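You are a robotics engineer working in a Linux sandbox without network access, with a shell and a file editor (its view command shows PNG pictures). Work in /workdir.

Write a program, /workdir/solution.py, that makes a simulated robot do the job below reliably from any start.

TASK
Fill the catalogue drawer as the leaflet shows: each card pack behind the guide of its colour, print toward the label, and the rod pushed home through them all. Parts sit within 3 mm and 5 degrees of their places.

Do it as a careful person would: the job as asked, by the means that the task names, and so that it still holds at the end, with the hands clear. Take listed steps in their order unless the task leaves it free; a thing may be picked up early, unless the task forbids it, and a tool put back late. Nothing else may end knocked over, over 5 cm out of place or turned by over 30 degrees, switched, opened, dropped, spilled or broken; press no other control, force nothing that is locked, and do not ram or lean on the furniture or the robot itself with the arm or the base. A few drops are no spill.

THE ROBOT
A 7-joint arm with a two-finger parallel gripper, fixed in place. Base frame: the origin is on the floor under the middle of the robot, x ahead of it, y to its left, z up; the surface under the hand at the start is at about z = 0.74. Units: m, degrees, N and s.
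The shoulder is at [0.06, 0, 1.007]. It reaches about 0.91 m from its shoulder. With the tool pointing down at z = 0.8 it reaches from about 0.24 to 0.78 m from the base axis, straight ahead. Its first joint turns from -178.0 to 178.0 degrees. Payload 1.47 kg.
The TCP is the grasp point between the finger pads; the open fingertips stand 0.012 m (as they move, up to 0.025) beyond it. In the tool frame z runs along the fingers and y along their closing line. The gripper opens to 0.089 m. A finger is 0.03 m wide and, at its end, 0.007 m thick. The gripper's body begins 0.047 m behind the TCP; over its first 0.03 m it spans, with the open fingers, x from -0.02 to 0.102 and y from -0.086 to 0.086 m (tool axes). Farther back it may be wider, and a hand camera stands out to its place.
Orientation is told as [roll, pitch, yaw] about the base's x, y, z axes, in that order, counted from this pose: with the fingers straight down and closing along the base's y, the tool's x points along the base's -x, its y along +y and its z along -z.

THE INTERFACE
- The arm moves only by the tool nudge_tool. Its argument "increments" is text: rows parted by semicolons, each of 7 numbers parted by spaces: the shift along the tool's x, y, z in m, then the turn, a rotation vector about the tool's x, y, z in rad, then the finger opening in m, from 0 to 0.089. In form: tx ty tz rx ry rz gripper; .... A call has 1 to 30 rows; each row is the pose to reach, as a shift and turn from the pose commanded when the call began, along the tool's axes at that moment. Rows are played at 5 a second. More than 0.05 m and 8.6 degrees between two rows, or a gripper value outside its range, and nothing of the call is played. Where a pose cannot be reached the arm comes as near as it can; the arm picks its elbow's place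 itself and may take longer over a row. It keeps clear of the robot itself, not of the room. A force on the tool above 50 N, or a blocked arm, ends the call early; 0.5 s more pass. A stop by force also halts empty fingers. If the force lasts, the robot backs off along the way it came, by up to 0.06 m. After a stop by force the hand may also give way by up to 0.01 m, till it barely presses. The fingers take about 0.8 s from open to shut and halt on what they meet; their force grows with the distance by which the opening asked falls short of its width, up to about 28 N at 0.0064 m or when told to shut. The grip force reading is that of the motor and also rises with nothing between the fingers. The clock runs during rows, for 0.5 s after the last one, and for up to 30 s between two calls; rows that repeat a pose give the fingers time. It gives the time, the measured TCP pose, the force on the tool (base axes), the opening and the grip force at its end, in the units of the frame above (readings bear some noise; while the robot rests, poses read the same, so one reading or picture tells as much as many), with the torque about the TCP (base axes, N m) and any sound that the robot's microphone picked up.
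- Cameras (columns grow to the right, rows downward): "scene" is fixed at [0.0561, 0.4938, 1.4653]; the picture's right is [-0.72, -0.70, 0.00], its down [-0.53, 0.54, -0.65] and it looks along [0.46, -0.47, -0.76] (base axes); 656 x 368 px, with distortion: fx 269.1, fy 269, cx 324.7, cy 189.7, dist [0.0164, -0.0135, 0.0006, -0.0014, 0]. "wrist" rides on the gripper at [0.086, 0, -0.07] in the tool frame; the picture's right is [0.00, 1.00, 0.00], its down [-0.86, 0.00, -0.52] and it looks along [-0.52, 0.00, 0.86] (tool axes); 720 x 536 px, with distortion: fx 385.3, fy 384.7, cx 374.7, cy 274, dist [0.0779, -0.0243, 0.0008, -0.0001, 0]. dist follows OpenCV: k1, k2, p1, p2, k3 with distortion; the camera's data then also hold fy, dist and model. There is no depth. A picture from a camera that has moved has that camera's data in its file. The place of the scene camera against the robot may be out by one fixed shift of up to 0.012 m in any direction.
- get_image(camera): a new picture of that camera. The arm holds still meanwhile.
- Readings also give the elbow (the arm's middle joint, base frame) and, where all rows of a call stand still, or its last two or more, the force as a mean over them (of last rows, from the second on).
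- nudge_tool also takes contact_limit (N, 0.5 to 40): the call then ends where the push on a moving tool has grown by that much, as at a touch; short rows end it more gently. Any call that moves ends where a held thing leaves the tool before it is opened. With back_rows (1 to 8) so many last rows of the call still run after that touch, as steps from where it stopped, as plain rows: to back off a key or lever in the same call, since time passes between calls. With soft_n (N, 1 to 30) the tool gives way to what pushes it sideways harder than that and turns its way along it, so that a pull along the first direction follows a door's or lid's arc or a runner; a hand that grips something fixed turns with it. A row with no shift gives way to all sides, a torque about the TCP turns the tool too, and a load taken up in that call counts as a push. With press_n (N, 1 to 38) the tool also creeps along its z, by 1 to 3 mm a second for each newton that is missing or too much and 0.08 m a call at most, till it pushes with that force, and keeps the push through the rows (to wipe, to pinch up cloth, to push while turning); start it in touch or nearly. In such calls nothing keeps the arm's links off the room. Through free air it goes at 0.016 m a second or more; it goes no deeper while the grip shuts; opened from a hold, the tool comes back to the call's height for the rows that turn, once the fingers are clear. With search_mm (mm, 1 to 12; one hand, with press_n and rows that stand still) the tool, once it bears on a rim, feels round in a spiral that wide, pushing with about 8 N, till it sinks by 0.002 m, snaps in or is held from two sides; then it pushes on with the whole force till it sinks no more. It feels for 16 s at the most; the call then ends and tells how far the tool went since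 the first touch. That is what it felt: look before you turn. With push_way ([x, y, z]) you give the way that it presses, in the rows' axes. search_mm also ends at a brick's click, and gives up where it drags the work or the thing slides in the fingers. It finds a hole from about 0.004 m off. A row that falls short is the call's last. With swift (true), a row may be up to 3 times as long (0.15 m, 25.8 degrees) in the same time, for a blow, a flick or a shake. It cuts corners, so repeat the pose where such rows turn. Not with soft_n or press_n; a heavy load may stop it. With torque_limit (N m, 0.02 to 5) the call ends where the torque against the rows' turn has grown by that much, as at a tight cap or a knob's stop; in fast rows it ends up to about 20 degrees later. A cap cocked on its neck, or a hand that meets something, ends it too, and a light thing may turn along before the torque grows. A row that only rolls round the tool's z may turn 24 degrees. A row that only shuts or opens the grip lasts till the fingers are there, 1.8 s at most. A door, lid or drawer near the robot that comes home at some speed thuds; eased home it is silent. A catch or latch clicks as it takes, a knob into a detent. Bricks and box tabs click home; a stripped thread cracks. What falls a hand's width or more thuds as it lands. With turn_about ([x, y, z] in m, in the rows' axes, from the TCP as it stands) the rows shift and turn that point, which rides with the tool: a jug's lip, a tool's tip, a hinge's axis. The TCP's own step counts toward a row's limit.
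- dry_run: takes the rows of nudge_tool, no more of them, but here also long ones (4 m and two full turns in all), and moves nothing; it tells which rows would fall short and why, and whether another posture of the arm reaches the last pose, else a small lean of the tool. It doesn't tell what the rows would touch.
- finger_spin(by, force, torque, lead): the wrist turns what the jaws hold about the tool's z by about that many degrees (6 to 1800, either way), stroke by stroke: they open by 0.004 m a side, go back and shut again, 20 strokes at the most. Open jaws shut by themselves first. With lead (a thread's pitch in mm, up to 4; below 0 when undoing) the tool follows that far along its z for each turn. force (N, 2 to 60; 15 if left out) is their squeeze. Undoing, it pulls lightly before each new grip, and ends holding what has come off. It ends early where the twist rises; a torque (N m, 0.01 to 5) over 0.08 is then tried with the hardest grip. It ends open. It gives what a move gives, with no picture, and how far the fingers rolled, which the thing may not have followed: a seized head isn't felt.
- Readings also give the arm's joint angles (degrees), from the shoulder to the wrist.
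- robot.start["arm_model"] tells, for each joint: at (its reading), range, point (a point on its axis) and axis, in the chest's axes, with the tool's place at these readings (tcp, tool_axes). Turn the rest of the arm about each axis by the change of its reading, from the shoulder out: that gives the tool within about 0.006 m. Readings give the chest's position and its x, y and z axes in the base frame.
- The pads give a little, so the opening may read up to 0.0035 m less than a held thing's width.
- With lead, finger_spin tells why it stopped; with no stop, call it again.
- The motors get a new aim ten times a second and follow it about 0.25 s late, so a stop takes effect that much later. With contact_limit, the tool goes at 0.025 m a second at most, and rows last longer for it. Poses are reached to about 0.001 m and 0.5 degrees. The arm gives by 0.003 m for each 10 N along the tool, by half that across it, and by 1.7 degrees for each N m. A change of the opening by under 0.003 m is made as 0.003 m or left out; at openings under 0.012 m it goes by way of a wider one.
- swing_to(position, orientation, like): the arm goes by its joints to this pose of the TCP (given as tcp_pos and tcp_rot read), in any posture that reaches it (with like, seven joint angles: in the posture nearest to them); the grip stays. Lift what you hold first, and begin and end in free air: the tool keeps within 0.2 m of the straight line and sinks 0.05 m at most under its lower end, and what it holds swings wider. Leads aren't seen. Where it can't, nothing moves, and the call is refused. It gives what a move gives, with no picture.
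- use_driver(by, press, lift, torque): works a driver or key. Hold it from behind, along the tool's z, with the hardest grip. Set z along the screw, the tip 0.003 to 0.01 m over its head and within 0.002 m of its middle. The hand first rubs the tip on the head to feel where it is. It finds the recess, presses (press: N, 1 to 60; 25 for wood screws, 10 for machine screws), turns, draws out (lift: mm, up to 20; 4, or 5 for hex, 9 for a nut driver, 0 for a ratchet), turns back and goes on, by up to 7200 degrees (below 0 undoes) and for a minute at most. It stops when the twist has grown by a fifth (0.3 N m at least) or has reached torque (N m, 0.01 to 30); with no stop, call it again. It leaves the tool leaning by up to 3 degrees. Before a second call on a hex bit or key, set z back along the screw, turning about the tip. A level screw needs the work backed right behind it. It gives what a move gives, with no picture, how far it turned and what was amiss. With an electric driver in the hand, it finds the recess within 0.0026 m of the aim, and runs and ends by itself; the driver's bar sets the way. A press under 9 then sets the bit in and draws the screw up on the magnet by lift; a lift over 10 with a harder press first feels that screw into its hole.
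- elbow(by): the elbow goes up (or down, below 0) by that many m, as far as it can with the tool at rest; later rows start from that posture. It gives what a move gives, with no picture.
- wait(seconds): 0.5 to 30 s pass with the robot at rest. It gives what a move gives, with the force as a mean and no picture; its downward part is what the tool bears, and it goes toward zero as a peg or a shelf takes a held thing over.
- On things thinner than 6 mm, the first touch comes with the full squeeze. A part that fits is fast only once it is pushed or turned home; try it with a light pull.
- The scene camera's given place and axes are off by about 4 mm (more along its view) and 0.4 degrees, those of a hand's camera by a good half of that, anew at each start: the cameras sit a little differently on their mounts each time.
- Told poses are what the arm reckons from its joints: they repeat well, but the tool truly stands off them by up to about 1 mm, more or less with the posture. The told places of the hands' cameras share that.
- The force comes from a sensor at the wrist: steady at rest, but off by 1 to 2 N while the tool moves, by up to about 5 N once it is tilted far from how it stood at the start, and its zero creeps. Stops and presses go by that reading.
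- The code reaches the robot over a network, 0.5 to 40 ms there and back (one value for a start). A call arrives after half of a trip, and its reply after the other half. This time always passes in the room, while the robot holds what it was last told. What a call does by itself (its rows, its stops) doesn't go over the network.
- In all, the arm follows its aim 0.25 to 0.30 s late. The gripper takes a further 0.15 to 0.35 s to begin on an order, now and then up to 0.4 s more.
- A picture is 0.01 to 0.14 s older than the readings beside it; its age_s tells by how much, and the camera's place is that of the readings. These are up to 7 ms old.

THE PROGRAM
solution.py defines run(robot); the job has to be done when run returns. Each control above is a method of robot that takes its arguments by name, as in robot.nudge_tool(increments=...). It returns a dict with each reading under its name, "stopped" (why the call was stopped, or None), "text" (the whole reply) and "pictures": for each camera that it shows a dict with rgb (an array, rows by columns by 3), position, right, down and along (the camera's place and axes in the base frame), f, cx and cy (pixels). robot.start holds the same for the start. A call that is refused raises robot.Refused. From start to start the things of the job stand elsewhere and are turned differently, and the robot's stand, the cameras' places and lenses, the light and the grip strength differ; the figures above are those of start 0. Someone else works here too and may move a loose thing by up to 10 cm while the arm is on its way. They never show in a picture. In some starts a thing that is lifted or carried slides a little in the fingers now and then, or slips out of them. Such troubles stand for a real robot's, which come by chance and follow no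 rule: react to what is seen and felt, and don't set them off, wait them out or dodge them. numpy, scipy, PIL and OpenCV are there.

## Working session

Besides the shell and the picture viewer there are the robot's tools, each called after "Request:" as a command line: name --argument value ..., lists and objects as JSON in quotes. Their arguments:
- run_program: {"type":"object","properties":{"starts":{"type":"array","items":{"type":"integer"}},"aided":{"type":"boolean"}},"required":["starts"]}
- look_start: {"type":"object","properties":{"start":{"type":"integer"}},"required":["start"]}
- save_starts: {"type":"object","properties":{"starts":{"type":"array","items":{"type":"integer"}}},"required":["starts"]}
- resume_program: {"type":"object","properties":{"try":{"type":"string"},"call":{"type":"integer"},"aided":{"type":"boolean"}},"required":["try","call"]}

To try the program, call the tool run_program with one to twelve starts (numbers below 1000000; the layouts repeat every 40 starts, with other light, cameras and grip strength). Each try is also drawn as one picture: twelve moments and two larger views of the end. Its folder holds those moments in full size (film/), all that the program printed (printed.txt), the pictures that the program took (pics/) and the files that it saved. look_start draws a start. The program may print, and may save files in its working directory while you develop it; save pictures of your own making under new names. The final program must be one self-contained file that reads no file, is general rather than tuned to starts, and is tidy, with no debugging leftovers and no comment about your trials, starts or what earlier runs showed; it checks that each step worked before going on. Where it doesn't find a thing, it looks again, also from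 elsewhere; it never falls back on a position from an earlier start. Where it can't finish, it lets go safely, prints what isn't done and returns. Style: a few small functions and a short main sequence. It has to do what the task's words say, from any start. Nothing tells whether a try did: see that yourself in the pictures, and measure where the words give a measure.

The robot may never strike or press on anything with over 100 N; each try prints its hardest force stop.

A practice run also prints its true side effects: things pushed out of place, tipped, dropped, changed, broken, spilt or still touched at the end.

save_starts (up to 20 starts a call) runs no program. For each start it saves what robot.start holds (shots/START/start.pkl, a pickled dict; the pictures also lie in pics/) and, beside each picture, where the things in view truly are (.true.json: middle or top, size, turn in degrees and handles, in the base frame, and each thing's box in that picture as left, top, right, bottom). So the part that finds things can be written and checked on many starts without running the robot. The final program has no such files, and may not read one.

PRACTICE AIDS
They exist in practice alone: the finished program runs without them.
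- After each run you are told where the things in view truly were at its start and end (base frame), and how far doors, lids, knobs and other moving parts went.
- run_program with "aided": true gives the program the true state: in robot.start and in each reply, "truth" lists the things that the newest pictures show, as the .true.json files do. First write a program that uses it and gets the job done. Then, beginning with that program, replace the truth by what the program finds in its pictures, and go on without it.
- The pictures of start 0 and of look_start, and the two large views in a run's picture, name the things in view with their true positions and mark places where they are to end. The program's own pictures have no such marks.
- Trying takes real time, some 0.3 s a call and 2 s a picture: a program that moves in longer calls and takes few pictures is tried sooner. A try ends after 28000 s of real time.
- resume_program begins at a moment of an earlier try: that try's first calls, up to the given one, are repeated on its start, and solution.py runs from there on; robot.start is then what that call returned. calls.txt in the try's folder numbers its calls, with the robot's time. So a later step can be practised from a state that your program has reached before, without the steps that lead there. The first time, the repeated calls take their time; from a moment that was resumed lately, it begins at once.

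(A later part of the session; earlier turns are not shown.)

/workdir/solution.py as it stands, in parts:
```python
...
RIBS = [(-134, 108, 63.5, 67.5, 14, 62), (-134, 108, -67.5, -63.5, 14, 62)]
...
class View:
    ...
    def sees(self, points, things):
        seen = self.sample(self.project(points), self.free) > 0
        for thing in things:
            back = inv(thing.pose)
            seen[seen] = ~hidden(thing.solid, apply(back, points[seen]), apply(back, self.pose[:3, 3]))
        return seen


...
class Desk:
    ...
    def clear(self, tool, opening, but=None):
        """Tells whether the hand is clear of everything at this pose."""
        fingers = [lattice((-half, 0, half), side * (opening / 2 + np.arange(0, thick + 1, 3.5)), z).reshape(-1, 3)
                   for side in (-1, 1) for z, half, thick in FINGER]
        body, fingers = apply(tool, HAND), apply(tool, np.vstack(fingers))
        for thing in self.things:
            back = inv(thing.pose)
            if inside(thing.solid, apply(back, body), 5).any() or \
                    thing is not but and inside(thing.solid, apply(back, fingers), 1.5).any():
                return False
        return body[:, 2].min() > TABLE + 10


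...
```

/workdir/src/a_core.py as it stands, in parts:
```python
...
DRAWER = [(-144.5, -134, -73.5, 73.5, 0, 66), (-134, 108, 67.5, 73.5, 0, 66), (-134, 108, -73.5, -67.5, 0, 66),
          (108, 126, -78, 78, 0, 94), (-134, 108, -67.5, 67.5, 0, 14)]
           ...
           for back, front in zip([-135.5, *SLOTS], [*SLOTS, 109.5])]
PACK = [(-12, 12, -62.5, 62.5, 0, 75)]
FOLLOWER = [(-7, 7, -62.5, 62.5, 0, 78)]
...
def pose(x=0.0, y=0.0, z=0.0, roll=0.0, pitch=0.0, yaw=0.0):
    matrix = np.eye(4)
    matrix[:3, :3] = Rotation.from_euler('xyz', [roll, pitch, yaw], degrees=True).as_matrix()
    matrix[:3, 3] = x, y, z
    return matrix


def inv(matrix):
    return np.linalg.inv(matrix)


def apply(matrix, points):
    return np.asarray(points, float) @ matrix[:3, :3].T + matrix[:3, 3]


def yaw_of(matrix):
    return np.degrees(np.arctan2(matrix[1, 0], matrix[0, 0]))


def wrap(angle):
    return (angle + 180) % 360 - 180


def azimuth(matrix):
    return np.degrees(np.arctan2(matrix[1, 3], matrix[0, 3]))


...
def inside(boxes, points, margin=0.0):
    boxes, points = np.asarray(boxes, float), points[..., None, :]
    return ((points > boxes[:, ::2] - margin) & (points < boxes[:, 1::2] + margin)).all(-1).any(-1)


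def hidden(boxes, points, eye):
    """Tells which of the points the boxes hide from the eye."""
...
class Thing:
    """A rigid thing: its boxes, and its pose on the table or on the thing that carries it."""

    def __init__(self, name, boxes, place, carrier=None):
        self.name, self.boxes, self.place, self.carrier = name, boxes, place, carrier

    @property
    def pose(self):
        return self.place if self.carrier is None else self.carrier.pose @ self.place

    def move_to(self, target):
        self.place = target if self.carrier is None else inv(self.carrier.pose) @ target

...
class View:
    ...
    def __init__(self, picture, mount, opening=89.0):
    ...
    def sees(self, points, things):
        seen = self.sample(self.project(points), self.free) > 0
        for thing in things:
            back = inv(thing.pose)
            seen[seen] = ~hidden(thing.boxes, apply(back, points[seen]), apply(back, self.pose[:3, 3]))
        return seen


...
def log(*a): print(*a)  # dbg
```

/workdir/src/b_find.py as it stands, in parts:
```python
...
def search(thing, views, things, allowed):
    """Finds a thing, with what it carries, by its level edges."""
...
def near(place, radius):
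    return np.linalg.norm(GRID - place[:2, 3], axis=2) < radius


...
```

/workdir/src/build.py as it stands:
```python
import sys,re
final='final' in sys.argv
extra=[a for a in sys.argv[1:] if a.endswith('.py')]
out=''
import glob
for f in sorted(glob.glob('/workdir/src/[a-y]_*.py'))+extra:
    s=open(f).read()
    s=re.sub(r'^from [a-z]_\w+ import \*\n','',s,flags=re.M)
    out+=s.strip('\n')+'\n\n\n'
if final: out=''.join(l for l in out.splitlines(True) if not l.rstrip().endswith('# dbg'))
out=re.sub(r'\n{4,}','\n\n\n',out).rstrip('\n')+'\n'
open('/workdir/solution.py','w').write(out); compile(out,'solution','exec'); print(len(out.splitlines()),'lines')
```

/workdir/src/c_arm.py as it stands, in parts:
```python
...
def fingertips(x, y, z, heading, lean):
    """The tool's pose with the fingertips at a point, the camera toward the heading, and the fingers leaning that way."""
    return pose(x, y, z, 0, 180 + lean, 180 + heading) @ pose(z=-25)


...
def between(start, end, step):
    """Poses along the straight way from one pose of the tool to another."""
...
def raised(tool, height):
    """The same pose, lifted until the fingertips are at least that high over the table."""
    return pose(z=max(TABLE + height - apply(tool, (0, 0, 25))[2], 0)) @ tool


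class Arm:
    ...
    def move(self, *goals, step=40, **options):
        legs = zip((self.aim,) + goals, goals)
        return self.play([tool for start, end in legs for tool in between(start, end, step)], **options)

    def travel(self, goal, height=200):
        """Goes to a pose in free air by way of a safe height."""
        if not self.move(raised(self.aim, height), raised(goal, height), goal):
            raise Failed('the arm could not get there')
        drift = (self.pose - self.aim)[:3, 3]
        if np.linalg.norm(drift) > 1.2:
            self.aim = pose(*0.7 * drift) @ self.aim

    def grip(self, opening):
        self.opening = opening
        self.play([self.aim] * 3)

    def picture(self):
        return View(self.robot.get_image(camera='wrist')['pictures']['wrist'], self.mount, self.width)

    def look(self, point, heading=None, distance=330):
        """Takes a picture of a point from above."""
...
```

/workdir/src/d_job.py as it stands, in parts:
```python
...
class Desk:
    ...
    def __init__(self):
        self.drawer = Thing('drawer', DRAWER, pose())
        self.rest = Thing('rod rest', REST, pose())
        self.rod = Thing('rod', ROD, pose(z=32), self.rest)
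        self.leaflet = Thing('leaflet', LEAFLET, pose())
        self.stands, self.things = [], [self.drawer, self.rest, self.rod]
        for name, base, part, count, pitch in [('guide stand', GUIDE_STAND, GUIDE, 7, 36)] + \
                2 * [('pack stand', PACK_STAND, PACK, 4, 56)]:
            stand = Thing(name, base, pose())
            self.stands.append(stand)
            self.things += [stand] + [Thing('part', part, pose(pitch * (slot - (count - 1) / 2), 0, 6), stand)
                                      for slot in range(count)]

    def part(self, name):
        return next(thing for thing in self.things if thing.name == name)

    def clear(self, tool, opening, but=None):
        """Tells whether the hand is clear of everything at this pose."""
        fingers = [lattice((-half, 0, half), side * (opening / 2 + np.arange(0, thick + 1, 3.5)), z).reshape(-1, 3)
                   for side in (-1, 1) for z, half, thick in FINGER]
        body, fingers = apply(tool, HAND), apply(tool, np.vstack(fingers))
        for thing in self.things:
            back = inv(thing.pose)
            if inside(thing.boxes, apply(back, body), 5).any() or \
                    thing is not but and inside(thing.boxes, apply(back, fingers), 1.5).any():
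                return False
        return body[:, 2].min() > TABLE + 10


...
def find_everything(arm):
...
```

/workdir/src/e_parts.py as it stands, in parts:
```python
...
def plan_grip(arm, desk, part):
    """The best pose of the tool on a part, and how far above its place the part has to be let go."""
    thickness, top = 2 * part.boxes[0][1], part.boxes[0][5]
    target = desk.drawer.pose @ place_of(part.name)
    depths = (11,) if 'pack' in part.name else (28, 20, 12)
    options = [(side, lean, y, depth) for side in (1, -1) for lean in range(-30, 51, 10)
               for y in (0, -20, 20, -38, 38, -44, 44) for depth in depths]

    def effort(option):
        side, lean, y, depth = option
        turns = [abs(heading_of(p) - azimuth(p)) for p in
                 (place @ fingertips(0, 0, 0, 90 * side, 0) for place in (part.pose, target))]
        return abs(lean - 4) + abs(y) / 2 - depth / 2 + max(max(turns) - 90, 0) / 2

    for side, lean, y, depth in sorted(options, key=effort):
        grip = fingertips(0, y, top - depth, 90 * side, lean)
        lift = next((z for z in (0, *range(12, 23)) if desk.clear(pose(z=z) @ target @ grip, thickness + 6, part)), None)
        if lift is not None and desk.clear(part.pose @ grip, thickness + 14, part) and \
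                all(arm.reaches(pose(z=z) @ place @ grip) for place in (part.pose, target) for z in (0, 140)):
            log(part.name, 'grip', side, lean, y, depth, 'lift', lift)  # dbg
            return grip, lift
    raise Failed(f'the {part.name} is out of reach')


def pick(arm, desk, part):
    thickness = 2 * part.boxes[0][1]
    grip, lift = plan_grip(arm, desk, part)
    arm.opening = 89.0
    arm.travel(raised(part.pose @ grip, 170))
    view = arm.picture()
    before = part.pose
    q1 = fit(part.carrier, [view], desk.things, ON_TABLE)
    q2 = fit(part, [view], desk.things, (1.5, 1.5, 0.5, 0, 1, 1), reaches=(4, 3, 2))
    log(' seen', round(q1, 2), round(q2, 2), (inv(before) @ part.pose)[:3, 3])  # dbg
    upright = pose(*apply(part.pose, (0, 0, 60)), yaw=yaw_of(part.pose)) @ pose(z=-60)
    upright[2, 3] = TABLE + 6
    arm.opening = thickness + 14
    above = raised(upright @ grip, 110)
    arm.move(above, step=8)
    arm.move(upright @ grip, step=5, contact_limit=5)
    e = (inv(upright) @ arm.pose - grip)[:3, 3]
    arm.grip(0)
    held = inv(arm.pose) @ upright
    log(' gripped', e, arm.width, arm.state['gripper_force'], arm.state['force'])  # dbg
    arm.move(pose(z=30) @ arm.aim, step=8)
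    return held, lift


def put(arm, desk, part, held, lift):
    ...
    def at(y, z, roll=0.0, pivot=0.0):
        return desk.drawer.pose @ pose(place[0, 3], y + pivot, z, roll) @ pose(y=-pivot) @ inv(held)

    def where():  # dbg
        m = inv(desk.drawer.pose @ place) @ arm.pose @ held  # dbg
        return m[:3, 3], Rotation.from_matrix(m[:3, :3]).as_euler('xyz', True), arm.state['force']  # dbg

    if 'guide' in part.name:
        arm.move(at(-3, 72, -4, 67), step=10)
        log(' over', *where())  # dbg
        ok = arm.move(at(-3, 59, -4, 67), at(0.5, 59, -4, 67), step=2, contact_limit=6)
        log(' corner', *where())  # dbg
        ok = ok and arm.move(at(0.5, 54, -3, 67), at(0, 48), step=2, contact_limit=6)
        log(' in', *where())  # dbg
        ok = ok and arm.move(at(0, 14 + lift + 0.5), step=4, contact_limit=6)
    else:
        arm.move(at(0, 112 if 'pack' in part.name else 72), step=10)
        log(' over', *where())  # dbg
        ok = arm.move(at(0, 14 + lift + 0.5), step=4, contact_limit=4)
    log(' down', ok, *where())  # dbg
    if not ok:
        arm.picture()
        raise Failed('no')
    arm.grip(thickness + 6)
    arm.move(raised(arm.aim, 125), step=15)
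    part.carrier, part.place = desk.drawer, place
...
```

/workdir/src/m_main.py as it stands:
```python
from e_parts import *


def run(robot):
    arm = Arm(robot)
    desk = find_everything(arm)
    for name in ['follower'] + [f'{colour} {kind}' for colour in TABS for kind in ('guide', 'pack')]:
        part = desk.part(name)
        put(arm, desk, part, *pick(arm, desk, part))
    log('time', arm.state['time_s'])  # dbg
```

View /workdir/tmp/a.png

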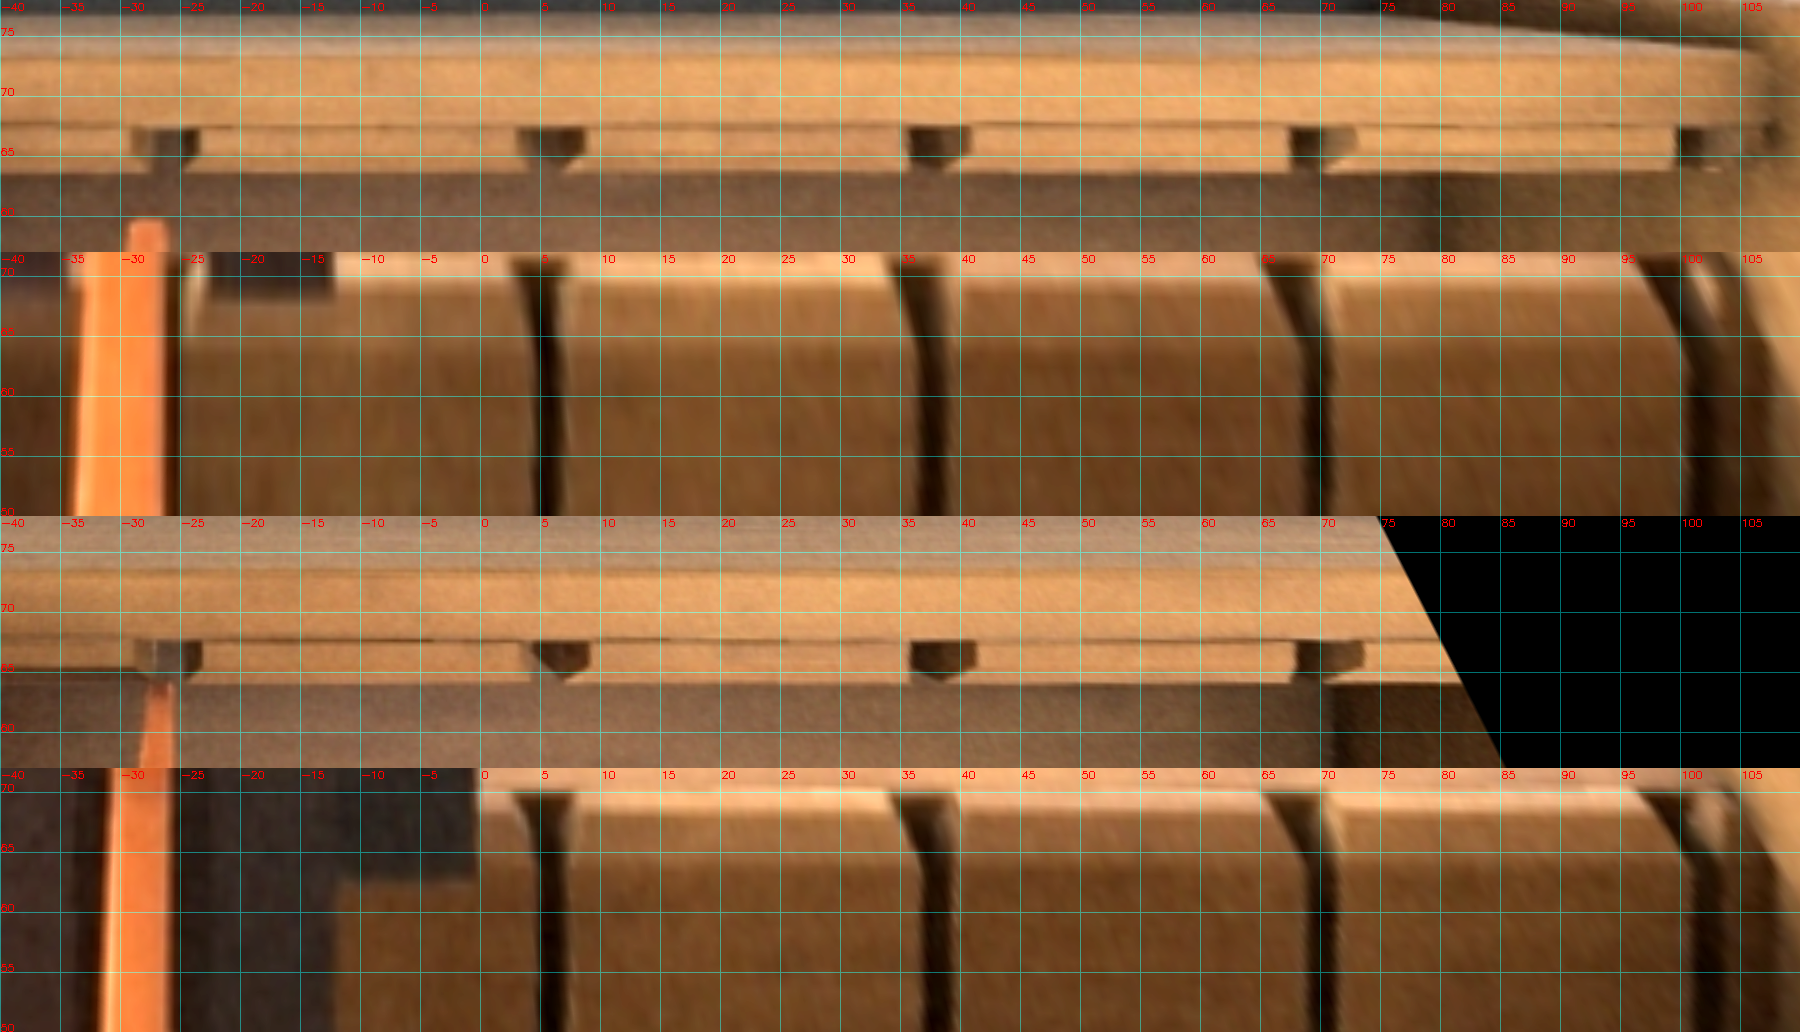

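```bash
cd /workdir/src; python - <<'EOF'
s=open('a_core.py').read()
a=s.index("SLOTS = "); b=s.index("PACK = [")
s=s[:a]+"RIBS = [(-134, 108, 63.5, 67.5, 14, 64), (-134, 108, -67.5, -63.5, 14, 64)]\nSLOTS = -90 + 32 * np.arange(7)\n"+s[b:]
s=s.replace("""    def __init__(self, name, boxes, place, carrier=None):
        self.name, self.boxes, self.place, self.carrier = name, boxes, place, carrier
""","""    def __init__(self, name, boxes, place, carrier=None, faint=()):
        self.name, self.boxes, self.place, self.carrier, self.faint = name, boxes, place, carrier, faint

    @property
    def solid(self):
        return [*self.boxes, *self.faint]
""").replace('hidden(thing.boxes','hidden(thing.solid')
s+='''SNAPS = []  # dbg
def snap(tag, arm, desk):  # dbg
    import pickle  # dbg
    SNAPS.append((tag, arm.count, arm.mount.copy(), arm.pose, arm.aim, arm.width, [(t.name, t.boxes, t.pose, t.carrier.name if t.carrier not in desk.things + [None] else t.carrier and desk.things.index(t.carrier), t.faint) for t in desk.things]))  # dbg
    pickle.dump(SNAPS, open('snaps.pkl', 'wb'))  # dbg
'''
open('a_core.py','w').write(s)
s=open('d_job.py').read().replace('inside(thing.boxes','inside(thing.solid').replace("Thing('drawer', DRAWER, pose())","Thing('drawer', DRAWER, pose(), faint=RIBS)")
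open('d_job.py','w').write(s)
s=open('c_arm.py').read().replace("    def picture(self):\n","    def picture(self):\n        self.count = getattr(self, 'count', 0) + 1  # dbg\n")
open('c_arm.py','w').write(s)
s=open('e_parts.py').read()
s=s.replace("    view = arm.picture()\n","    view = arm.picture()\n    snap(part.name, arm, desk)  # dbg\n")
s=s.replace("at(-3, 72, -4, 67)","at(-2, 72, -4, 67)").replace("at(-3, 59, -4, 67), at(0.5, 59, -4, 67), step=2, contact_limit=6","at(-2, 64, -4, 67), at(0.5, 59, -4, 67), step=2, contact_limit=10").replace("contact_limit=6","contact_limit=10")
s=s.replace("lift = next((z for z in (0, *range(12, 23))","lift = next((z for z in range(0, 23)")
open('e_parts.py','w').write(s)
s=open('m_main.py').read().replace("    log('time'","    snap('filled', arm, desk)  # dbg\n    log('time'")
open('m_main.py','w').write(s)
EOF
python build.py
```

```text
707 lines
```

Request:
run_program --starts '[0]'

```text
start 0: the program crashed; ended at 431 s after 235 calls; force stops 0; side effects: cc guide0 is still touched; picture: runs/011_start0/film.png
truly, at the start (base frame, m): catalogue drawer middle [0.497, -0.048, 0.787], turned -79.0 degrees; guide card middle [0.443, -0.403, 0.793], turned -83.0 degrees; card pack middle [0.532, 0.324, 0.783], turned -85.0 degrees; guide card middle [0.456, -0.51, 0.793], turned -83.0 degrees; card pack middle [0.33, 0.364, 0.783], turned -88.0 degrees; guide card middle [0.43, -0.295, 0.793], turned -83.0 degrees; card pack middle [0.337, 0.196, 0.783], turned -88.0 degrees; guide card middle [0.447, -0.438, 0.793], turned -83.0 degrees; card pack middle [0.537, 0.268, 0.783], turned -85.0 degrees; guide card middle [0.434, -0.331, 0.793], turned -83.0 degrees; card pack middle [0.334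, 0.252, 0.783], turned -88.0 degrees; guide card middle [0.451, -0.474, 0.793], turned -83.0 degrees; card pack middle [0.527, 0.379, 0.783], turned -85.0 degrees; guide card middle [0.439, -0.367, 0.793], turned -83.0 degrees; card pack middle [0.332, 0.308, 0.783], turned -88.0 degrees; follower block middle [0.543, 0.212, 0.785], turned -85.0 degrees
truly, at the end (base frame, m): catalogue drawer middle [0.498, -0.048, 0.787], turned -79.0 degrees; guide card middle [0.519, -0.147, 0.846], turned -79.0 degrees; card pack middle [0.532, 0.324, 0.783], turned -85.0 degrees; guide card middle [0.511, -0.117, 0.801], turned 101.0 degrees; card pack middle [0.507, -0.101, 0.791], turned -79.0 degrees; guide card middle [0.504, -0.086, 0.801], turned -79.0 degrees; card pack middle [0.502, -0.07, 0.791], turned -80.0 degrees; guide card middle [0.499, -0.054, 0.801], turned -79.0 degrees; card pack middle [0.496, -0.038, 0.791], turned -79.0 degrees; guide card middle [0.493, -0.023, 0.801], turned 101.0 degrees; card pack middle [0.489, -0.007, 0.791], turned -80.0 degrees; guide card middle [0.487, 0.009, 0.801], turned -79.0 degrees; card pack middle [0.484, 0.024, 0.791], turned -80.0 degrees; guide card middle [0.482, 0.04, 0.801], turned -80.0 degrees; card pack middle [0.479, 0.056, 0.791], turned -80.0 degrees; follower block middle [0.474, 0.075, 0.793], turned 100.0 degrees
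 -0. ] 0.92 [0.7 0.6 0.4] [-0.2 -0.3  0. ]
yellow pack grip 1 0 0 11 lift 13
 seen 0.74 1.0 [-0.3 -0.  -0. ]
 gripped [0.3 0.6 0.4] 23.900000000000002 27.9 [-0.1, 0.1, -0.1]
 hover 0.79 [-0.1  0. ] 0.9 [0.2 0.2 0.5] [ 0.2  0.2 -0.2] 23.900000000000002 [0.2, 0.0, -1.6]
 over [ 1.6 -0.5 98.7] [-0.1  0.  -0.2] [0.1, 0.0, -1.5]
 down True [ 0.9 -0.3 13.9] [-0.1  0.  -0.2] [0.3, 0.0, -1.6]
 placed 0.78 [ 0.2 -0. ] 0.96 [ 1.  -0.2  0.3] [-0.  -0.  -0.7]
green guide grip 1 0 0 28 lift 0
 seen 0.77 0.82 [ 0.6 -0.   0. ]
 gripped [ 0.4 -0.5  0. ] 2.1 24.9 [0.4, -0.1, 0.1]
 hover 0.83 [-0.5 -0. ] 0.82 [0.3 0.8 0.1] [-0.   0.1 -0. ] 2.1 [0.5, 0.0, -0.3]
 over [ 0.4 -0.1 61.7] [-3.6 -0.1  0. ] [0.2, 0.1, -0.3]
 corner [ 0.7 -0.3 49.3] [-4.2 -0.   0. ] [-2.4, -0.2, 1.2]
 in [ 0.5  0.1 34.1] [-0.2 -0.  -0.1] [-1.7, -0.5, 0.5]
 down True [0.1 0.2 0.2] [-0.2 -0.  -0.1] [-1.8, -0.7, 0.6]
 placed 0.81 [0.3 0.2] 0.96 [0.4 0.2 0.4] [-0.1 -0.1  0.1]
green pack grip 1 0 -38 11 lift 14
 seen 1.0 1.0 [-0.1 -0.3  0. ]
 gripped [ 0.9  0.9 -0.3] 23.900000000000002 28.1 [-0.6, -0.9, 2.2]
 hover 0.79 [-0.1 -0.1] 1.0 [ 0.8 -0.2  0.6] [ 0.2  0.3 -0.1] 23.900000000000002 [0.1, -0.1, -1.5]
 over [ 0.1 -0.4 96.9] [-0.1  0.   0.1] [0.2, -0.2, -1.7]
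 down True [-0.  -1.2 13.4] [-0.1  0.   0.1] [0.4, 0.0, -1.7]
 placed 0.75 [0.3 0.1] 1.0 [ 0.4 -0.5  1. ] [ 0.1  0.1 -0.1]
red guide grip 1 0 0 12 lift 19
 seen 0.6 0.84 [-0.   0.5 -0. ]
 gripped [-0.3 -0.4  0.2] 2.1 24.7 [0.2, -0.8, 0.1]
 hover 0.8 [ 0.3 -0.3] 0.67 [0.4 1.  0. ] [-0.1  0.1 -0. ] 2.1 [0.5, -0.4, -0.1]
 over [-0.2 -2.4 62.1] [-4.  -0.2  0.1] [0.4, 0.2, -0.3]
 corner [-0.2  0.4 49. ] [-4.1 -0.2  0.1] [0.3, 0.1, 0.0]
stop stopped in row 8: the force on the tool changed by as much as was asked; the commanded pose now lies on the row's line, as far along as the tool got [ -6.9  -1.7 -10.7] [0.3, 0.1, -0.2] [100.0, -22.8, -111.9, 117.9, -26.4, 57.9, -8.8]
 in [ 0.1  4.5 44.7] [-1.7 -0.3  0.1] [0.3, 0.1, -0.2]
 down False [ 0.1  4.5 44.7] [-1.7 -0.3  0.1] [0.3, 0.1, -0.2]
Traceback (most recent call last):
  File "solution.py", line 705, in run
    put(arm, desk, part, *pick(arm, desk, part))
    ~~~^^^^^^^^^^^^^^^^^^^^^^^^^^^^^^^^^^^^^^^^^
  File "solution.py", line 685, in put
    raise Failed('no')
<run_path>.Failed: no
```

```bash
cd /workdir; grep -v "^tab\|seen" runs/011_start0/printed.txt | sed -n '10,92p' | cut -c1-150
```

```text
follower grip 1 0 0 28 lift 4
 gripped [-0.1 -0.4 -0.3] 14.1 27.9 [-0.3, 0.0, 0.6]
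 hover 0.84 [ 0.6 -0.1] 0.72 [ 0.2 -1.4 -0.3] [ 0.   0.1 -0. ] 14.1 [0.4, 0.0, -1.2]
 over [ 0.2 -0.2 57.9] [-0.1  0.1 -0.2] [0.1, 0.2, -0.8]
 down True [ 0.4 -0.   4.1] [-0.1  0.1 -0.2] [0.1, 0.0, -1.1]
 placed 0.71 [0.3 0.3] 0.72 [-0.1 -0.2  0.8] [ 0.1  0.1 -0.2]
white guide grip 1 0 0 28 lift 0
 gripped [ 0.2 -0.2 -0.1] 2.1 24.8 [0.1, 1.0, 0.1]
 hover 0.79 [-0.3 -0.1] 0.76 [-0.1  0.9  0.1] [-0.2 -0.  -0.1] 2.1 [0.1, 0.1, -0.5]
 over [ 0.2 -1.7 62.6] [-3.7 -0.1 -0.2] [0.2, 0.1, 0.0]
 corner [ 0.4 -0.1 49.9] [-4.2  0.  -0.1] [-2.2, -0.1, 0.6]
 in [ 0.5  0.4 34.5] [-0.1 -0.1  0. ] [0.2, 0.8, 0.1]
 down True [-0.   0.4  0.7] [-0.2 -0.2 -0.1] [0.5, 0.2, -0.2]
 placed 0.78 [-0.1  0.2] 1.0 [0.1 0.1 0.2] [ 0.  -0.2 -0.2]
white pack grip 1 0 0 11 lift 17
 gripped [0.2 0.6 0.1] 23.900000000000002 27.7 [0.6, 0.0, 0.1]
 hover 0.78 [-0.2 -0. ] 0.95 [ 0.1 -0.1  0.2] [0.2 0.2 0.1] 23.900000000000002 [0.0, 0.1, -1.7]
 over [ 0.1  0.1 97.7] [-0.1  0.  -0.3] [0.2, -0.2, -1.5]
 down True [ 0.2  0.5 17.5] [-0.1  0.  -0.3] [0.5, 0.2, -1.4]
 placed 0.85 [0.1 0.1] 1.0 [-0.2  0.1 -0.3] [ 0.   0.2 -0.2]
purple guide grip 1 0 0 28 lift 0
 gripped [ 0.2 -0.4 -0.5] 2.1 24.6 [0.0, 0.0, -0.2]
 hover 0.7 [-0.1 -0.2] 0.87 [0.1 0.7 0.2] [0.4 0.1 0. ] 2.1 [0.4, 0.1, -0.4]
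 over [ 0.  -1.7 62.8] [-4. -0. -0.] [0.0, 0.3, -0.2]
 corner [-0.2 -0.5 49.1] [-4.2 -0.1 -0. ] [-1.6, -0.5, 0.7]
 in [ 0.1 -0.1 33.8] [ 0.1  0.  -0.1] [-2.0, -0.8, 1.2]
 down True [-0.3 -0.2  0.3] [ 0.1  0.  -0.1] [0.2, 0.0, -0.1]
 placed 0.77 [-0.2  0.3] 0.85 [-0.1  0.1  0.5] [-0.   0.1 -0. ]
purple pack grip 1 0 0 11 lift 14
 gripped [ 0.1  0.1 -0.6] 23.900000000000002 27.8 [0.0, 0.0, 0.2]
 hover 0.77 [ 0.1 -0.1] 0.92 [ 0.3 -0.   0.1] [0.1 0.1 0. ] 23.900000000000002 [0.2, 0.0, -1.4]
 over [-0.1 -0.1 97.2] [-0.2 -0.  -0.4] [0.2, 0.1, -1.5]
 down True [-0.  -0.6 14.1] [-0.2 -0.  -0.4] [0.2, 0.1, -1.4]
 placed 0.8 [ 0.1 -0. ] 0.96 [ 0.4 -0.4 -0. ] [-0.1 -0.1 -0. ]
orange guide grip 1 0 0 28 lift 0
 gripped [0.4 0.3 0.9] 2.1 24.1 [-0.2, 0.4, 3.0]
 hover 0.77 [ 0.1 -0.2] 0.7 [0.6 1.1 0. ] [-0.  -0.1 -0.1] 2.1 [0.0, 0.1, -0.3]
 over [ 0.3 -2.1 62.4] [-3.8 -0.2  0.1] [0.3, 0.2, -0.1]
 corner [-0.1  1.  49.2] [-3.8 -0.2  0.2] [0.1, 0.2, 0.1]
 in [-0.1  0.2 34. ] [-0.1 -0.  -0.1] [0.4, 0.7, 0.0]
 down True [-0.3  0.2  0.3] [-0.1 -0.  -0.1] [0.5, 0.6, -0.4]
 placed 0.83 [-0.   0.1] 0.92 [ 0.7 -0.3  0.5] [ 0.1 -0.2  0.1]
orange pack grip 1 0 -38 11 lift 14
 gripped [-0.5  0.4 -0.3] 23.900000000000002 27.5 [0.1, 0.0, 0.2]
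 hover 0.76 [-0.1 -0.1] 0.98 [-0.   0.2  0.4] [ 0.1 -0.  -0. ] 23.900000000000002 [0.3, 0.0, -1.5]
 over [ 0.3  0.  97.8] [-0.  -0.1  0.1] [0.2, 0.2, -1.4]
 down True [-0.1 -0.4 14.3] [-0.  -0.1  0.1] [0.2, -0.1, -1.5]
 placed 0.84 [-0.2  0. ] 1.0 [ 0.2 -0.1  1.2] [ 0.   0.  -0.4]
blue guide grip 1 0 0 28 lift 0
 gripped [-0.2 -0.1  0. ] 2.1 24.0 [0.2, -0.2, 0.2]
 hover 0.77 [-0.1 -0.1] 0.79 [0.2 1.9 0. ] [-0.1  0.  -0.1] 2.1 [0.1, -0.1, 0.0]
 over [-0.4 -1.3 62.5] [-3.8 -0.1 -0.1] [0.3, 0.3, 0.2]
 corner [-0.4  0.5 49.9] [-3.9 -0.1  0. ] [0.2, 0.1, 0.2]
 in [-0.5  0.1 33.9] [0.1 0.  0. ] [0.1, -0.2, 0.1]
 down True [-0.5  0.2  0.1] [-0.  0.  0.] [0.3, 0.0, -0.1]
 placed 0.82 [0.2 0.2] 0.96 [ 0.  -0.1  0.3] [ 0.1 -0.1  0. ]
blue pack grip 1 0 38 11 lift 14
 gripped [-0.2 -0.1 -0.3] 23.900000000000002 27.7 [-0.3, -0.2, 0.0]
 hover 0.82 [-0.3 -0.2] 0.9 [-0.3  0.3  0.2] [ 0.1  0.  -0.1] 23.900000000000002 [0.1, 0.0, -1.6]
 over [-0.6  0.1 98.2] [ 0.  -0.1  0.1] [0.0, -0.1, -1.4]
 down True [-0.1  0.2 13.8] [ 0.  -0.1  0.1] [0.2, 0.0, -1.5]
 placed 0.8 [-0.1 -0. ] 0.98 [-0.3  0.4  0. ] [-0.   0.  -0.1]
yellow guide grip 1 0 0 28 lift 0
 gripped [-0.5 -0.  -0. ] 2.1 24.7 [0.2, -1.0, 0.2]
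 hover 0.8 [-0.1  0.2] 0.66 [0.1 1.4 0. ] [-0.2 -0.1  0. ] 2.1 [0.1, -0.1, 0.0]
 over [-0.2 -1.5 62. ] [-3.7  0.  -0. ] [0.3, 0.1, 0.2]
 corner [-0.4  0.9 49.2] [-3.7  0.   0.1] [0.3, 0.0, 0.1]
 in [-0.2  0.2 33.3] [0.1 0.1 0.1] [0.2, -1.4, 0.2]
 down True [-0.1  0.4  1.1] [ 0.1 -0.   0.1] [2.3, -2.2, 1.6]
 placed 0.82 [ 0.1 -0. ] 0.92 [0.7 0.6 0.4] [-0.2 -0.3  0. ]
yellow pack grip 1 0 0 11 lift 13
 gripped [0.3 0.6 0.4] 23.900000000000002 27.9 [-0.1, 0.1, -0.1]
 hover 0.79 [-0.1  0. ] 0.9 [0.2 0.2 0.5] [ 0.2  0.2 -0.2] 23.900000000000002 [0.2, 0.0, -1.6]
 over [ 1.6 -0.5 98.7] [-0.1  0.  -0.2] [0.1, 0.0, -1.5]
 down True [ 0.9 -0.3 13.9] [-0.1  0.  -0.2] [0.3, 0.0, -1.6]
 placed 0.78 [ 0.2 -0. ] 0.96 [ 1.  -0.2  0.3] [-0.  -0.  -0.7]
green guide grip 1 0 0 28 lift 0
 gripped [ 0.4 -0.5  0. ] 2.1 24.9 [0.4, -0.1, 0.1]
 hover 0.83 [-0.5 -0. ] 0.82 [0.3 0.8 0.1] [-0.   0.1 -0. ] 2.1 [0.5, 0.0, -0.3]
 over [ 0.4 -0.1 61.7] [-3.6 -0.1  0. ] [0.2, 0.1, -0.3]
 corner [ 0.7 -0.3 49.3] [-4.2 -0.   0. ] [-2.4, -0.2, 1.2]
 in [ 0.5  0.1 34.1] [-0.2 -0.  -0.1] [-1.7, -0.5, 0.5]
 down True [0.1 0.2 0.2] [-0.2 -0.  -0.1] [-1.8, -0.7, 0.6]
```

View /workdir/runs/011_start0/film.png

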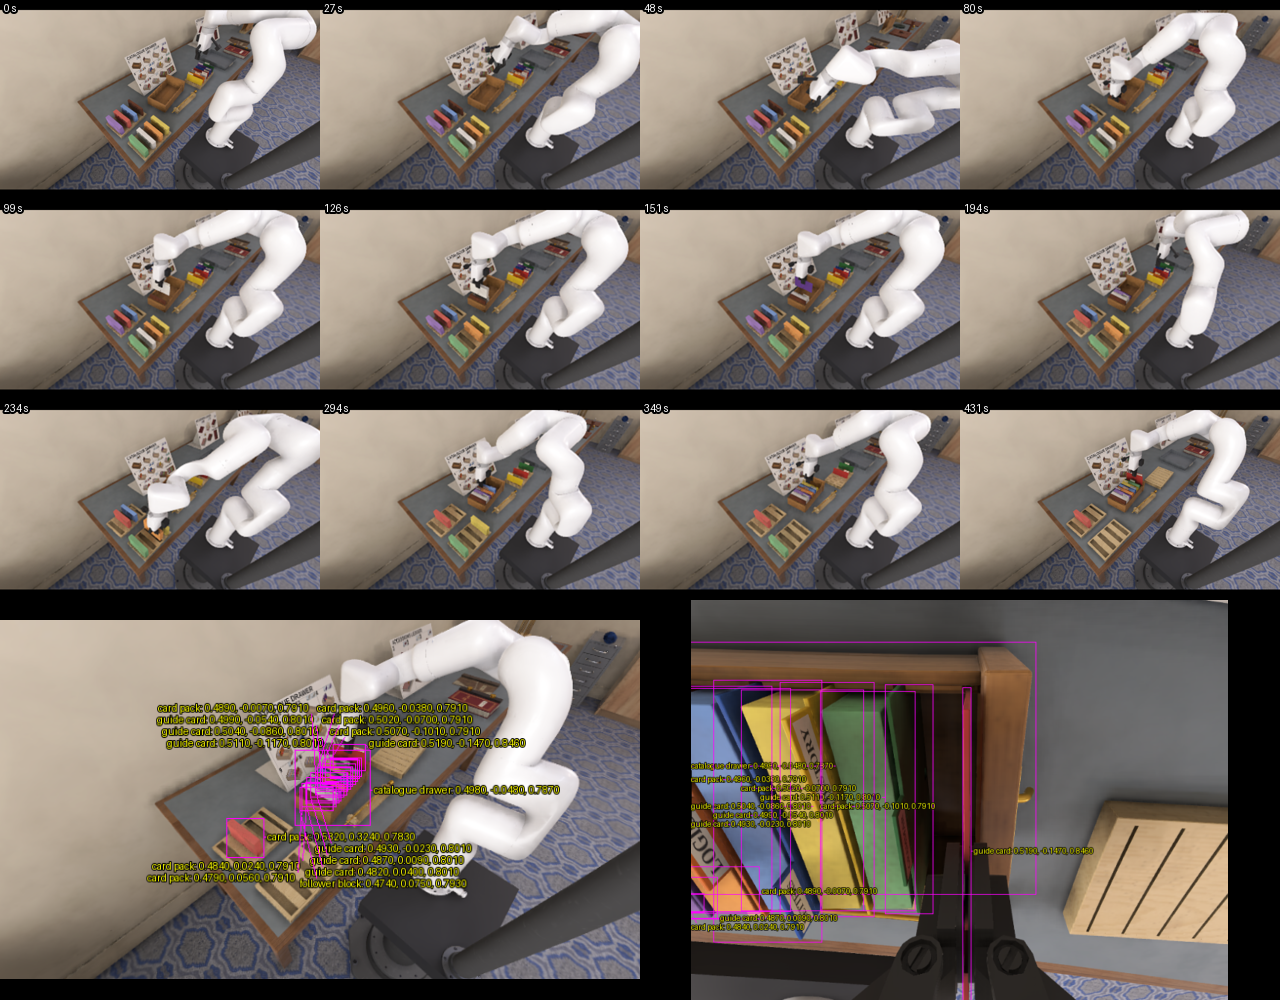

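```bash
cd /workdir/src; python - <<'EOF'
s=open('c_arm.py').read()
s=s.replace("""        drift = (self.pose - self.aim)[:3, 3]
""","""        if abs(apply(pose(yaw=-azimuth(goal)), self.state['elbow'])[1]) > 0.08:
            log('elbow', self.state['elbow'], self.state['joint angles'])  # dbg
            self.state = self.robot.elbow(by=0.3)
        drift = (self.pose - self.aim)[:3, 3]
""")
open('c_arm.py','w').write(s)
s=open('e_parts.py').read()
a=s.index("        ok = arm.move(at(-2, 64"); b=s.index("    else:\n        arm.move(at(0, 112")
s=s[:a]+'''        ok = arm.move(at(-2, 64, -4, 67), at(-1.5, 59, -4, 67), step=2, contact_limit=10)
        ok = ok and not arm.move(at(4, 59, -4, 67), step=0.8, contact_limit=1.5)
        log(' corner', *where())  # dbg
        y = apply(inv(desk.drawer.pose) @ arm.pose @ held, (0, 67, 0))[1] - 67
        ok = ok and arm.move(at(y + 0.6, 54, -3.5, 67), at(y + 0.2, 46), step=2, contact_limit=10)
        log(' in', *where())  # dbg
        ok = ok and arm.move(at(y, 14 + lift + 0.5), step=5, contact_limit=10)
'''+s[b:]
open('e_parts.py','w').write(s)
EOF
cat > /workdir/tmp/x1.py <<'EOF'
def run(robot):
    arm = Arm(robot)
    desk = find_everything(arm)
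    def F(t): print(t, arm.state['force'], arm.state['ft_torque'], arm.width, arm.pose[:3,3], arm.state['tcp_rot'])
    def relook(t):
        v = arm.look(apply(t.pose, (0,0,60))); want=t.pose
        q = search(t, v, desk.things, near(t.pose,150)); e=inv(want)@t.pose; print('now', t.name, round(q,2), t.pose[:2,3], round(yaw_of(t.pose),1), 'off', e[:2,3], round(yaw_of(e),1))
    d = desk.drawer
    g = fingertips(22, -68.5, 34, 180, 0)
    arm.opening = 30
    arm.travel(raised(d.pose @ g, 110)); arm.move(d.pose @ g, step=5, contact_limit=5); F('down'); arm.grip(0); F('grip')
    arm.move(pose(z=12) @ arm.aim, step=3); F('lifted'); arm.picture()
    goal = pose(10,0,0) @ d.pose @ pose(yaw=-20)
    arm.move(pose(z=12) @ goal @ g, step=6); F('moved')
    arm.move(goal @ g, step=3); F('set'); arm.grip(30); arm.move(raised(arm.aim,110)); d.move_to(goal); relook(d)
    arm.opening = 30
    arm.travel(raised(d.pose @ g, 110)); arm.move(d.pose @ g, step=5, contact_limit=5); arm.grip(0); F('grip')
    goal = pose(0,55,0) @ d.pose @ pose(yaw=-16)
    for p in between(arm.aim, goal @ g, 14): arm.move(p, step=4); F('drag')
    arm.grip(30); arm.move(raised(arm.aim,110)); d.move_to(goal); relook(d)
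    s = desk.stands[0]
    side = 1 if abs(wrap(yaw_of(s.pose)+90))<90 else -1
    g = fingertips(0, -58*side, 26, 90*side, 30)
    arm.opening = 29
    arm.travel(raised(s.pose @ g, 120)); arm.move(pose(z=5) @ s.pose @ g, step=5, contact_limit=5); arm.move(pose(z=-5) @ s.pose @ g, step=1, contact_limit=2); F('touch')
    arm.move(pose(z=-4) @ arm.aim, step=1); F('press')
    for k in range(4): arm.move(pose(18,0,0) @ arm.aim, step=4); F('slide')
    arm.move(raised(arm.aim,120), step=10); s.move_to(pose(72,0,0) @ s.pose); relook(s)
EOF
python build.py /workdir/tmp/x1.py
```

```text
742 lines
```

Request:
run_program --starts '[0]'

```text
start 0: the program ran to its end; ended at 132 s after 68 calls; force stops 0; side effects: none; picture: runs/012_start0/film.png
truly, at the start (base frame, m): catalogue drawer middle [0.497, -0.048, 0.787], turned -79.0 degrees; guide card middle [0.443, -0.403, 0.793], turned -83.0 degrees; card pack middle [0.532, 0.324, 0.783], turned -85.0 degrees; guide card middle [0.456, -0.51, 0.793], turned -83.0 degrees; card pack middle [0.33, 0.364, 0.783], turned -88.0 degrees; guide card middle [0.43, -0.295, 0.793], turned -83.0 degrees; card pack middle [0.337, 0.196, 0.783], turned -88.0 degrees; guide card middle [0.447, -0.438, 0.793], turned -83.0 degrees; card pack middle [0.537, 0.268, 0.783], turned -85.0 degrees; guide card middle [0.434, -0.331, 0.793], turned -83.0 degrees; card pack middle [0.334, 0.252, 0.783], turned -88.0 degrees; guide card middle [0.451, -0.474, 0.793], turned -83.0 degrees; card pack middle [0.527, 0.379, 0.783], turned -85.0 degrees; guide card middle [0.439, -0.367, 0.793], turned -83.0 degrees; card pack middle [0.332, 0.308, 0.783], turned -88.0 degrees; follower block middle [0.543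, 0.212, 0.785], turned -85.0 degrees
truly, at the end (base frame, m): catalogue drawer middle [0.505, 0.004, 0.787], turned -115.0 degrees; guide card middle [0.501, -0.39, 0.793], turned -75.0 degrees; card pack middle [0.532, 0.324, 0.783], turned -85.0 degrees; guide card middle [0.528, -0.494, 0.793], turned -75.0 degrees; card pack middle [0.33, 0.364, 0.783], turned -88.0 degrees; guide card middle [0.473, -0.285, 0.793], turned -75.0 degrees; card pack middle [0.337, 0.196, 0.783], turned -88.0 degrees; guide card middle [0.512, -0.426, 0.793], turned -75.0 degrees; card pack middle [0.537, 0.268, 0.783], turned -85.0 degrees; guide card middle [0.482, -0.32, 0.793], turned -75.0 degrees; card pack middle [0.334, 0.252, 0.783], turned -88.0 degrees; guide card middle [0.519, -0.459, 0.793], turned -75.0 degrees; card pack middle [0.527, 0.379, 0.783], turned -85.0 degrees; guide card middle [0.492, -0.353, 0.793], turned -75.0 degrees; card pack middle [0.332, 0.308, 0.783], turned -88.0 degrees; follower block middle [0.543, 0.212, 0.785], turned -85.0 degrees
tab red guide [0.1, 0.62]
tab white guide [0.27, 0.63]
tab orange guide [0.72, 0.73]
tab yellow guide [0.17, 0.78]
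print 0.008 0.091
print 0.006 0.096
leaflet [ 632. -132.] -87.0
down [0.1, -0.1, 0.2] [0.02, 0.02, 0.01] 30.4 [433.8 -82.2 798.5] [-0.3, 0.1, -79.3]
grip [0.6, 0.1, -0.1] [-0.16, 0.02, -0.07] 10.1 [434.2 -82.2 798.5] [-0.3, 0.1, -79.3]
lifted [-0.4, 0.1, -6.6] [-0.22, 0.46, 0.01] 10.1 [433.9 -81.8 810. ] [-0.7, -0.1, -79.3]
moved [0.2, 0.1, -6.9] [-0.02, 0.52, 0.02] 10.1 [435.1 -58.1 811. ] [-0.1, 0.1, -99.2]
set [-0.7, -0.3, -4.9] [-0.01, 0.22, -0.02] 10.1 [435.9 -58.9 799.6] [0.3, 0.1, -99.2]
now drawer 0.87 [506.5 -48.2] -99.3 off [ 0.3 -0.9] 0.1
grip [1.1, 0.3, 0.2] [-0.18, 0.05, -0.06] 10.1 [435.4 -58.7 798.7] [-0.1, 0.0, -99.2]
drag [-1.5, -3.5, 0.9] [0.06, 0.02, 0.1] 10.1 [434.6 -47.4 798.5] [0.1, -0.2, -102.0]
drag [0.1, -1.8, 0.1] [-0.12, 0.02, -0.07] 10.1 [434.8 -33.9 798.3] [-0.2, -0.2, -104.6]
drag [-0.9, -2.6, -0.1] [0.04, 0.01, -0.05] 10.1 [434.9 -22.2 798.2] [0.1, -0.3, -107.2]
drag [0.8, -1.2, 0.1] [-0.06, -0.01, -0.1] 10.1 [434.8  -9.3 798.5] [0.0, -0.2, -110.0]
drag [-1.0, -2.5, 0.1] [-0.03, 0.07, -0.15] 10.1 [434.6   3.3 798.5] [0.1, -0.2, -112.6]
drag [-0.8, 0.5, 0.0] [0.02, 0.04, 0.02] 10.1 [435.   15.9 798.5] [-0.1, -0.1, -115.3]
now drawer 0.86 [505.2   4.1] -115.4 off [3. 0.] -0.1
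elbow [-0.0391, -0.17, 1.23] [44.8, -38.2, -102.2, 127.2, -16.4, 33.2, -57.9]
stop stopped in row 18: the force on the tool changed by as much as was asked; the commanded pose now lies on the row's line, as far along as the tool got [ 0.6  0.2 -2.5] [0.1, -0.1, 0.2] [89.6, -23.6, -148.1, 127.0, 37.9, 26.1, -101.9]
stop stopped in row 2: the force on the tool changed by as much as was asked; the commanded pose now lies on the row's line, as far along as the tool got [  0.7   0.3 -12.5] [0.4, -0.4, 0.0] [89.5, -23.6, -148.0, 127.0, 37.8, 26.0, -101.9]
touch [0.4, -0.4, 0.0] [0.02, 0.04, 0.02] 29.2 [ 372.4 -411.6  795.2] [0.0, 30.1, -173.3]
press [-2.0, 1.9, 8.0] [0.1, 0.12, 0.0] 29.6 [ 372.5 -411.8  795.1] [0.0, 30.1, -173.3]
slide [-3.8, -0.1, 8.1] [0.08, 0.11, 0.01] 29.6 [ 389.7 -413.   795.2] [0.1, 29.9, -173.3]
slide [-4.4, 1.2, 9.6] [0.06, 0.15, -0.03] 30.0 [ 406.7 -412.1  795.2] [0.0, 29.9, -173.4]
slide [-2.2, -1.0, 7.9] [0.07, 0.09, 0.05] 29.6 [ 426.1 -413.   794.8] [0.1, 30.0, -173.2]
slide [-5.0, 2.3, 9.7] [0.07, 0.18, -0.01] 29.6 [ 443.6 -411.8  795.1] [0.0, 30.0, -173.3]
now guide stand 0.76 [ 500.5 -389.4] 104.7 off [15.2 12.9] 8.0
```

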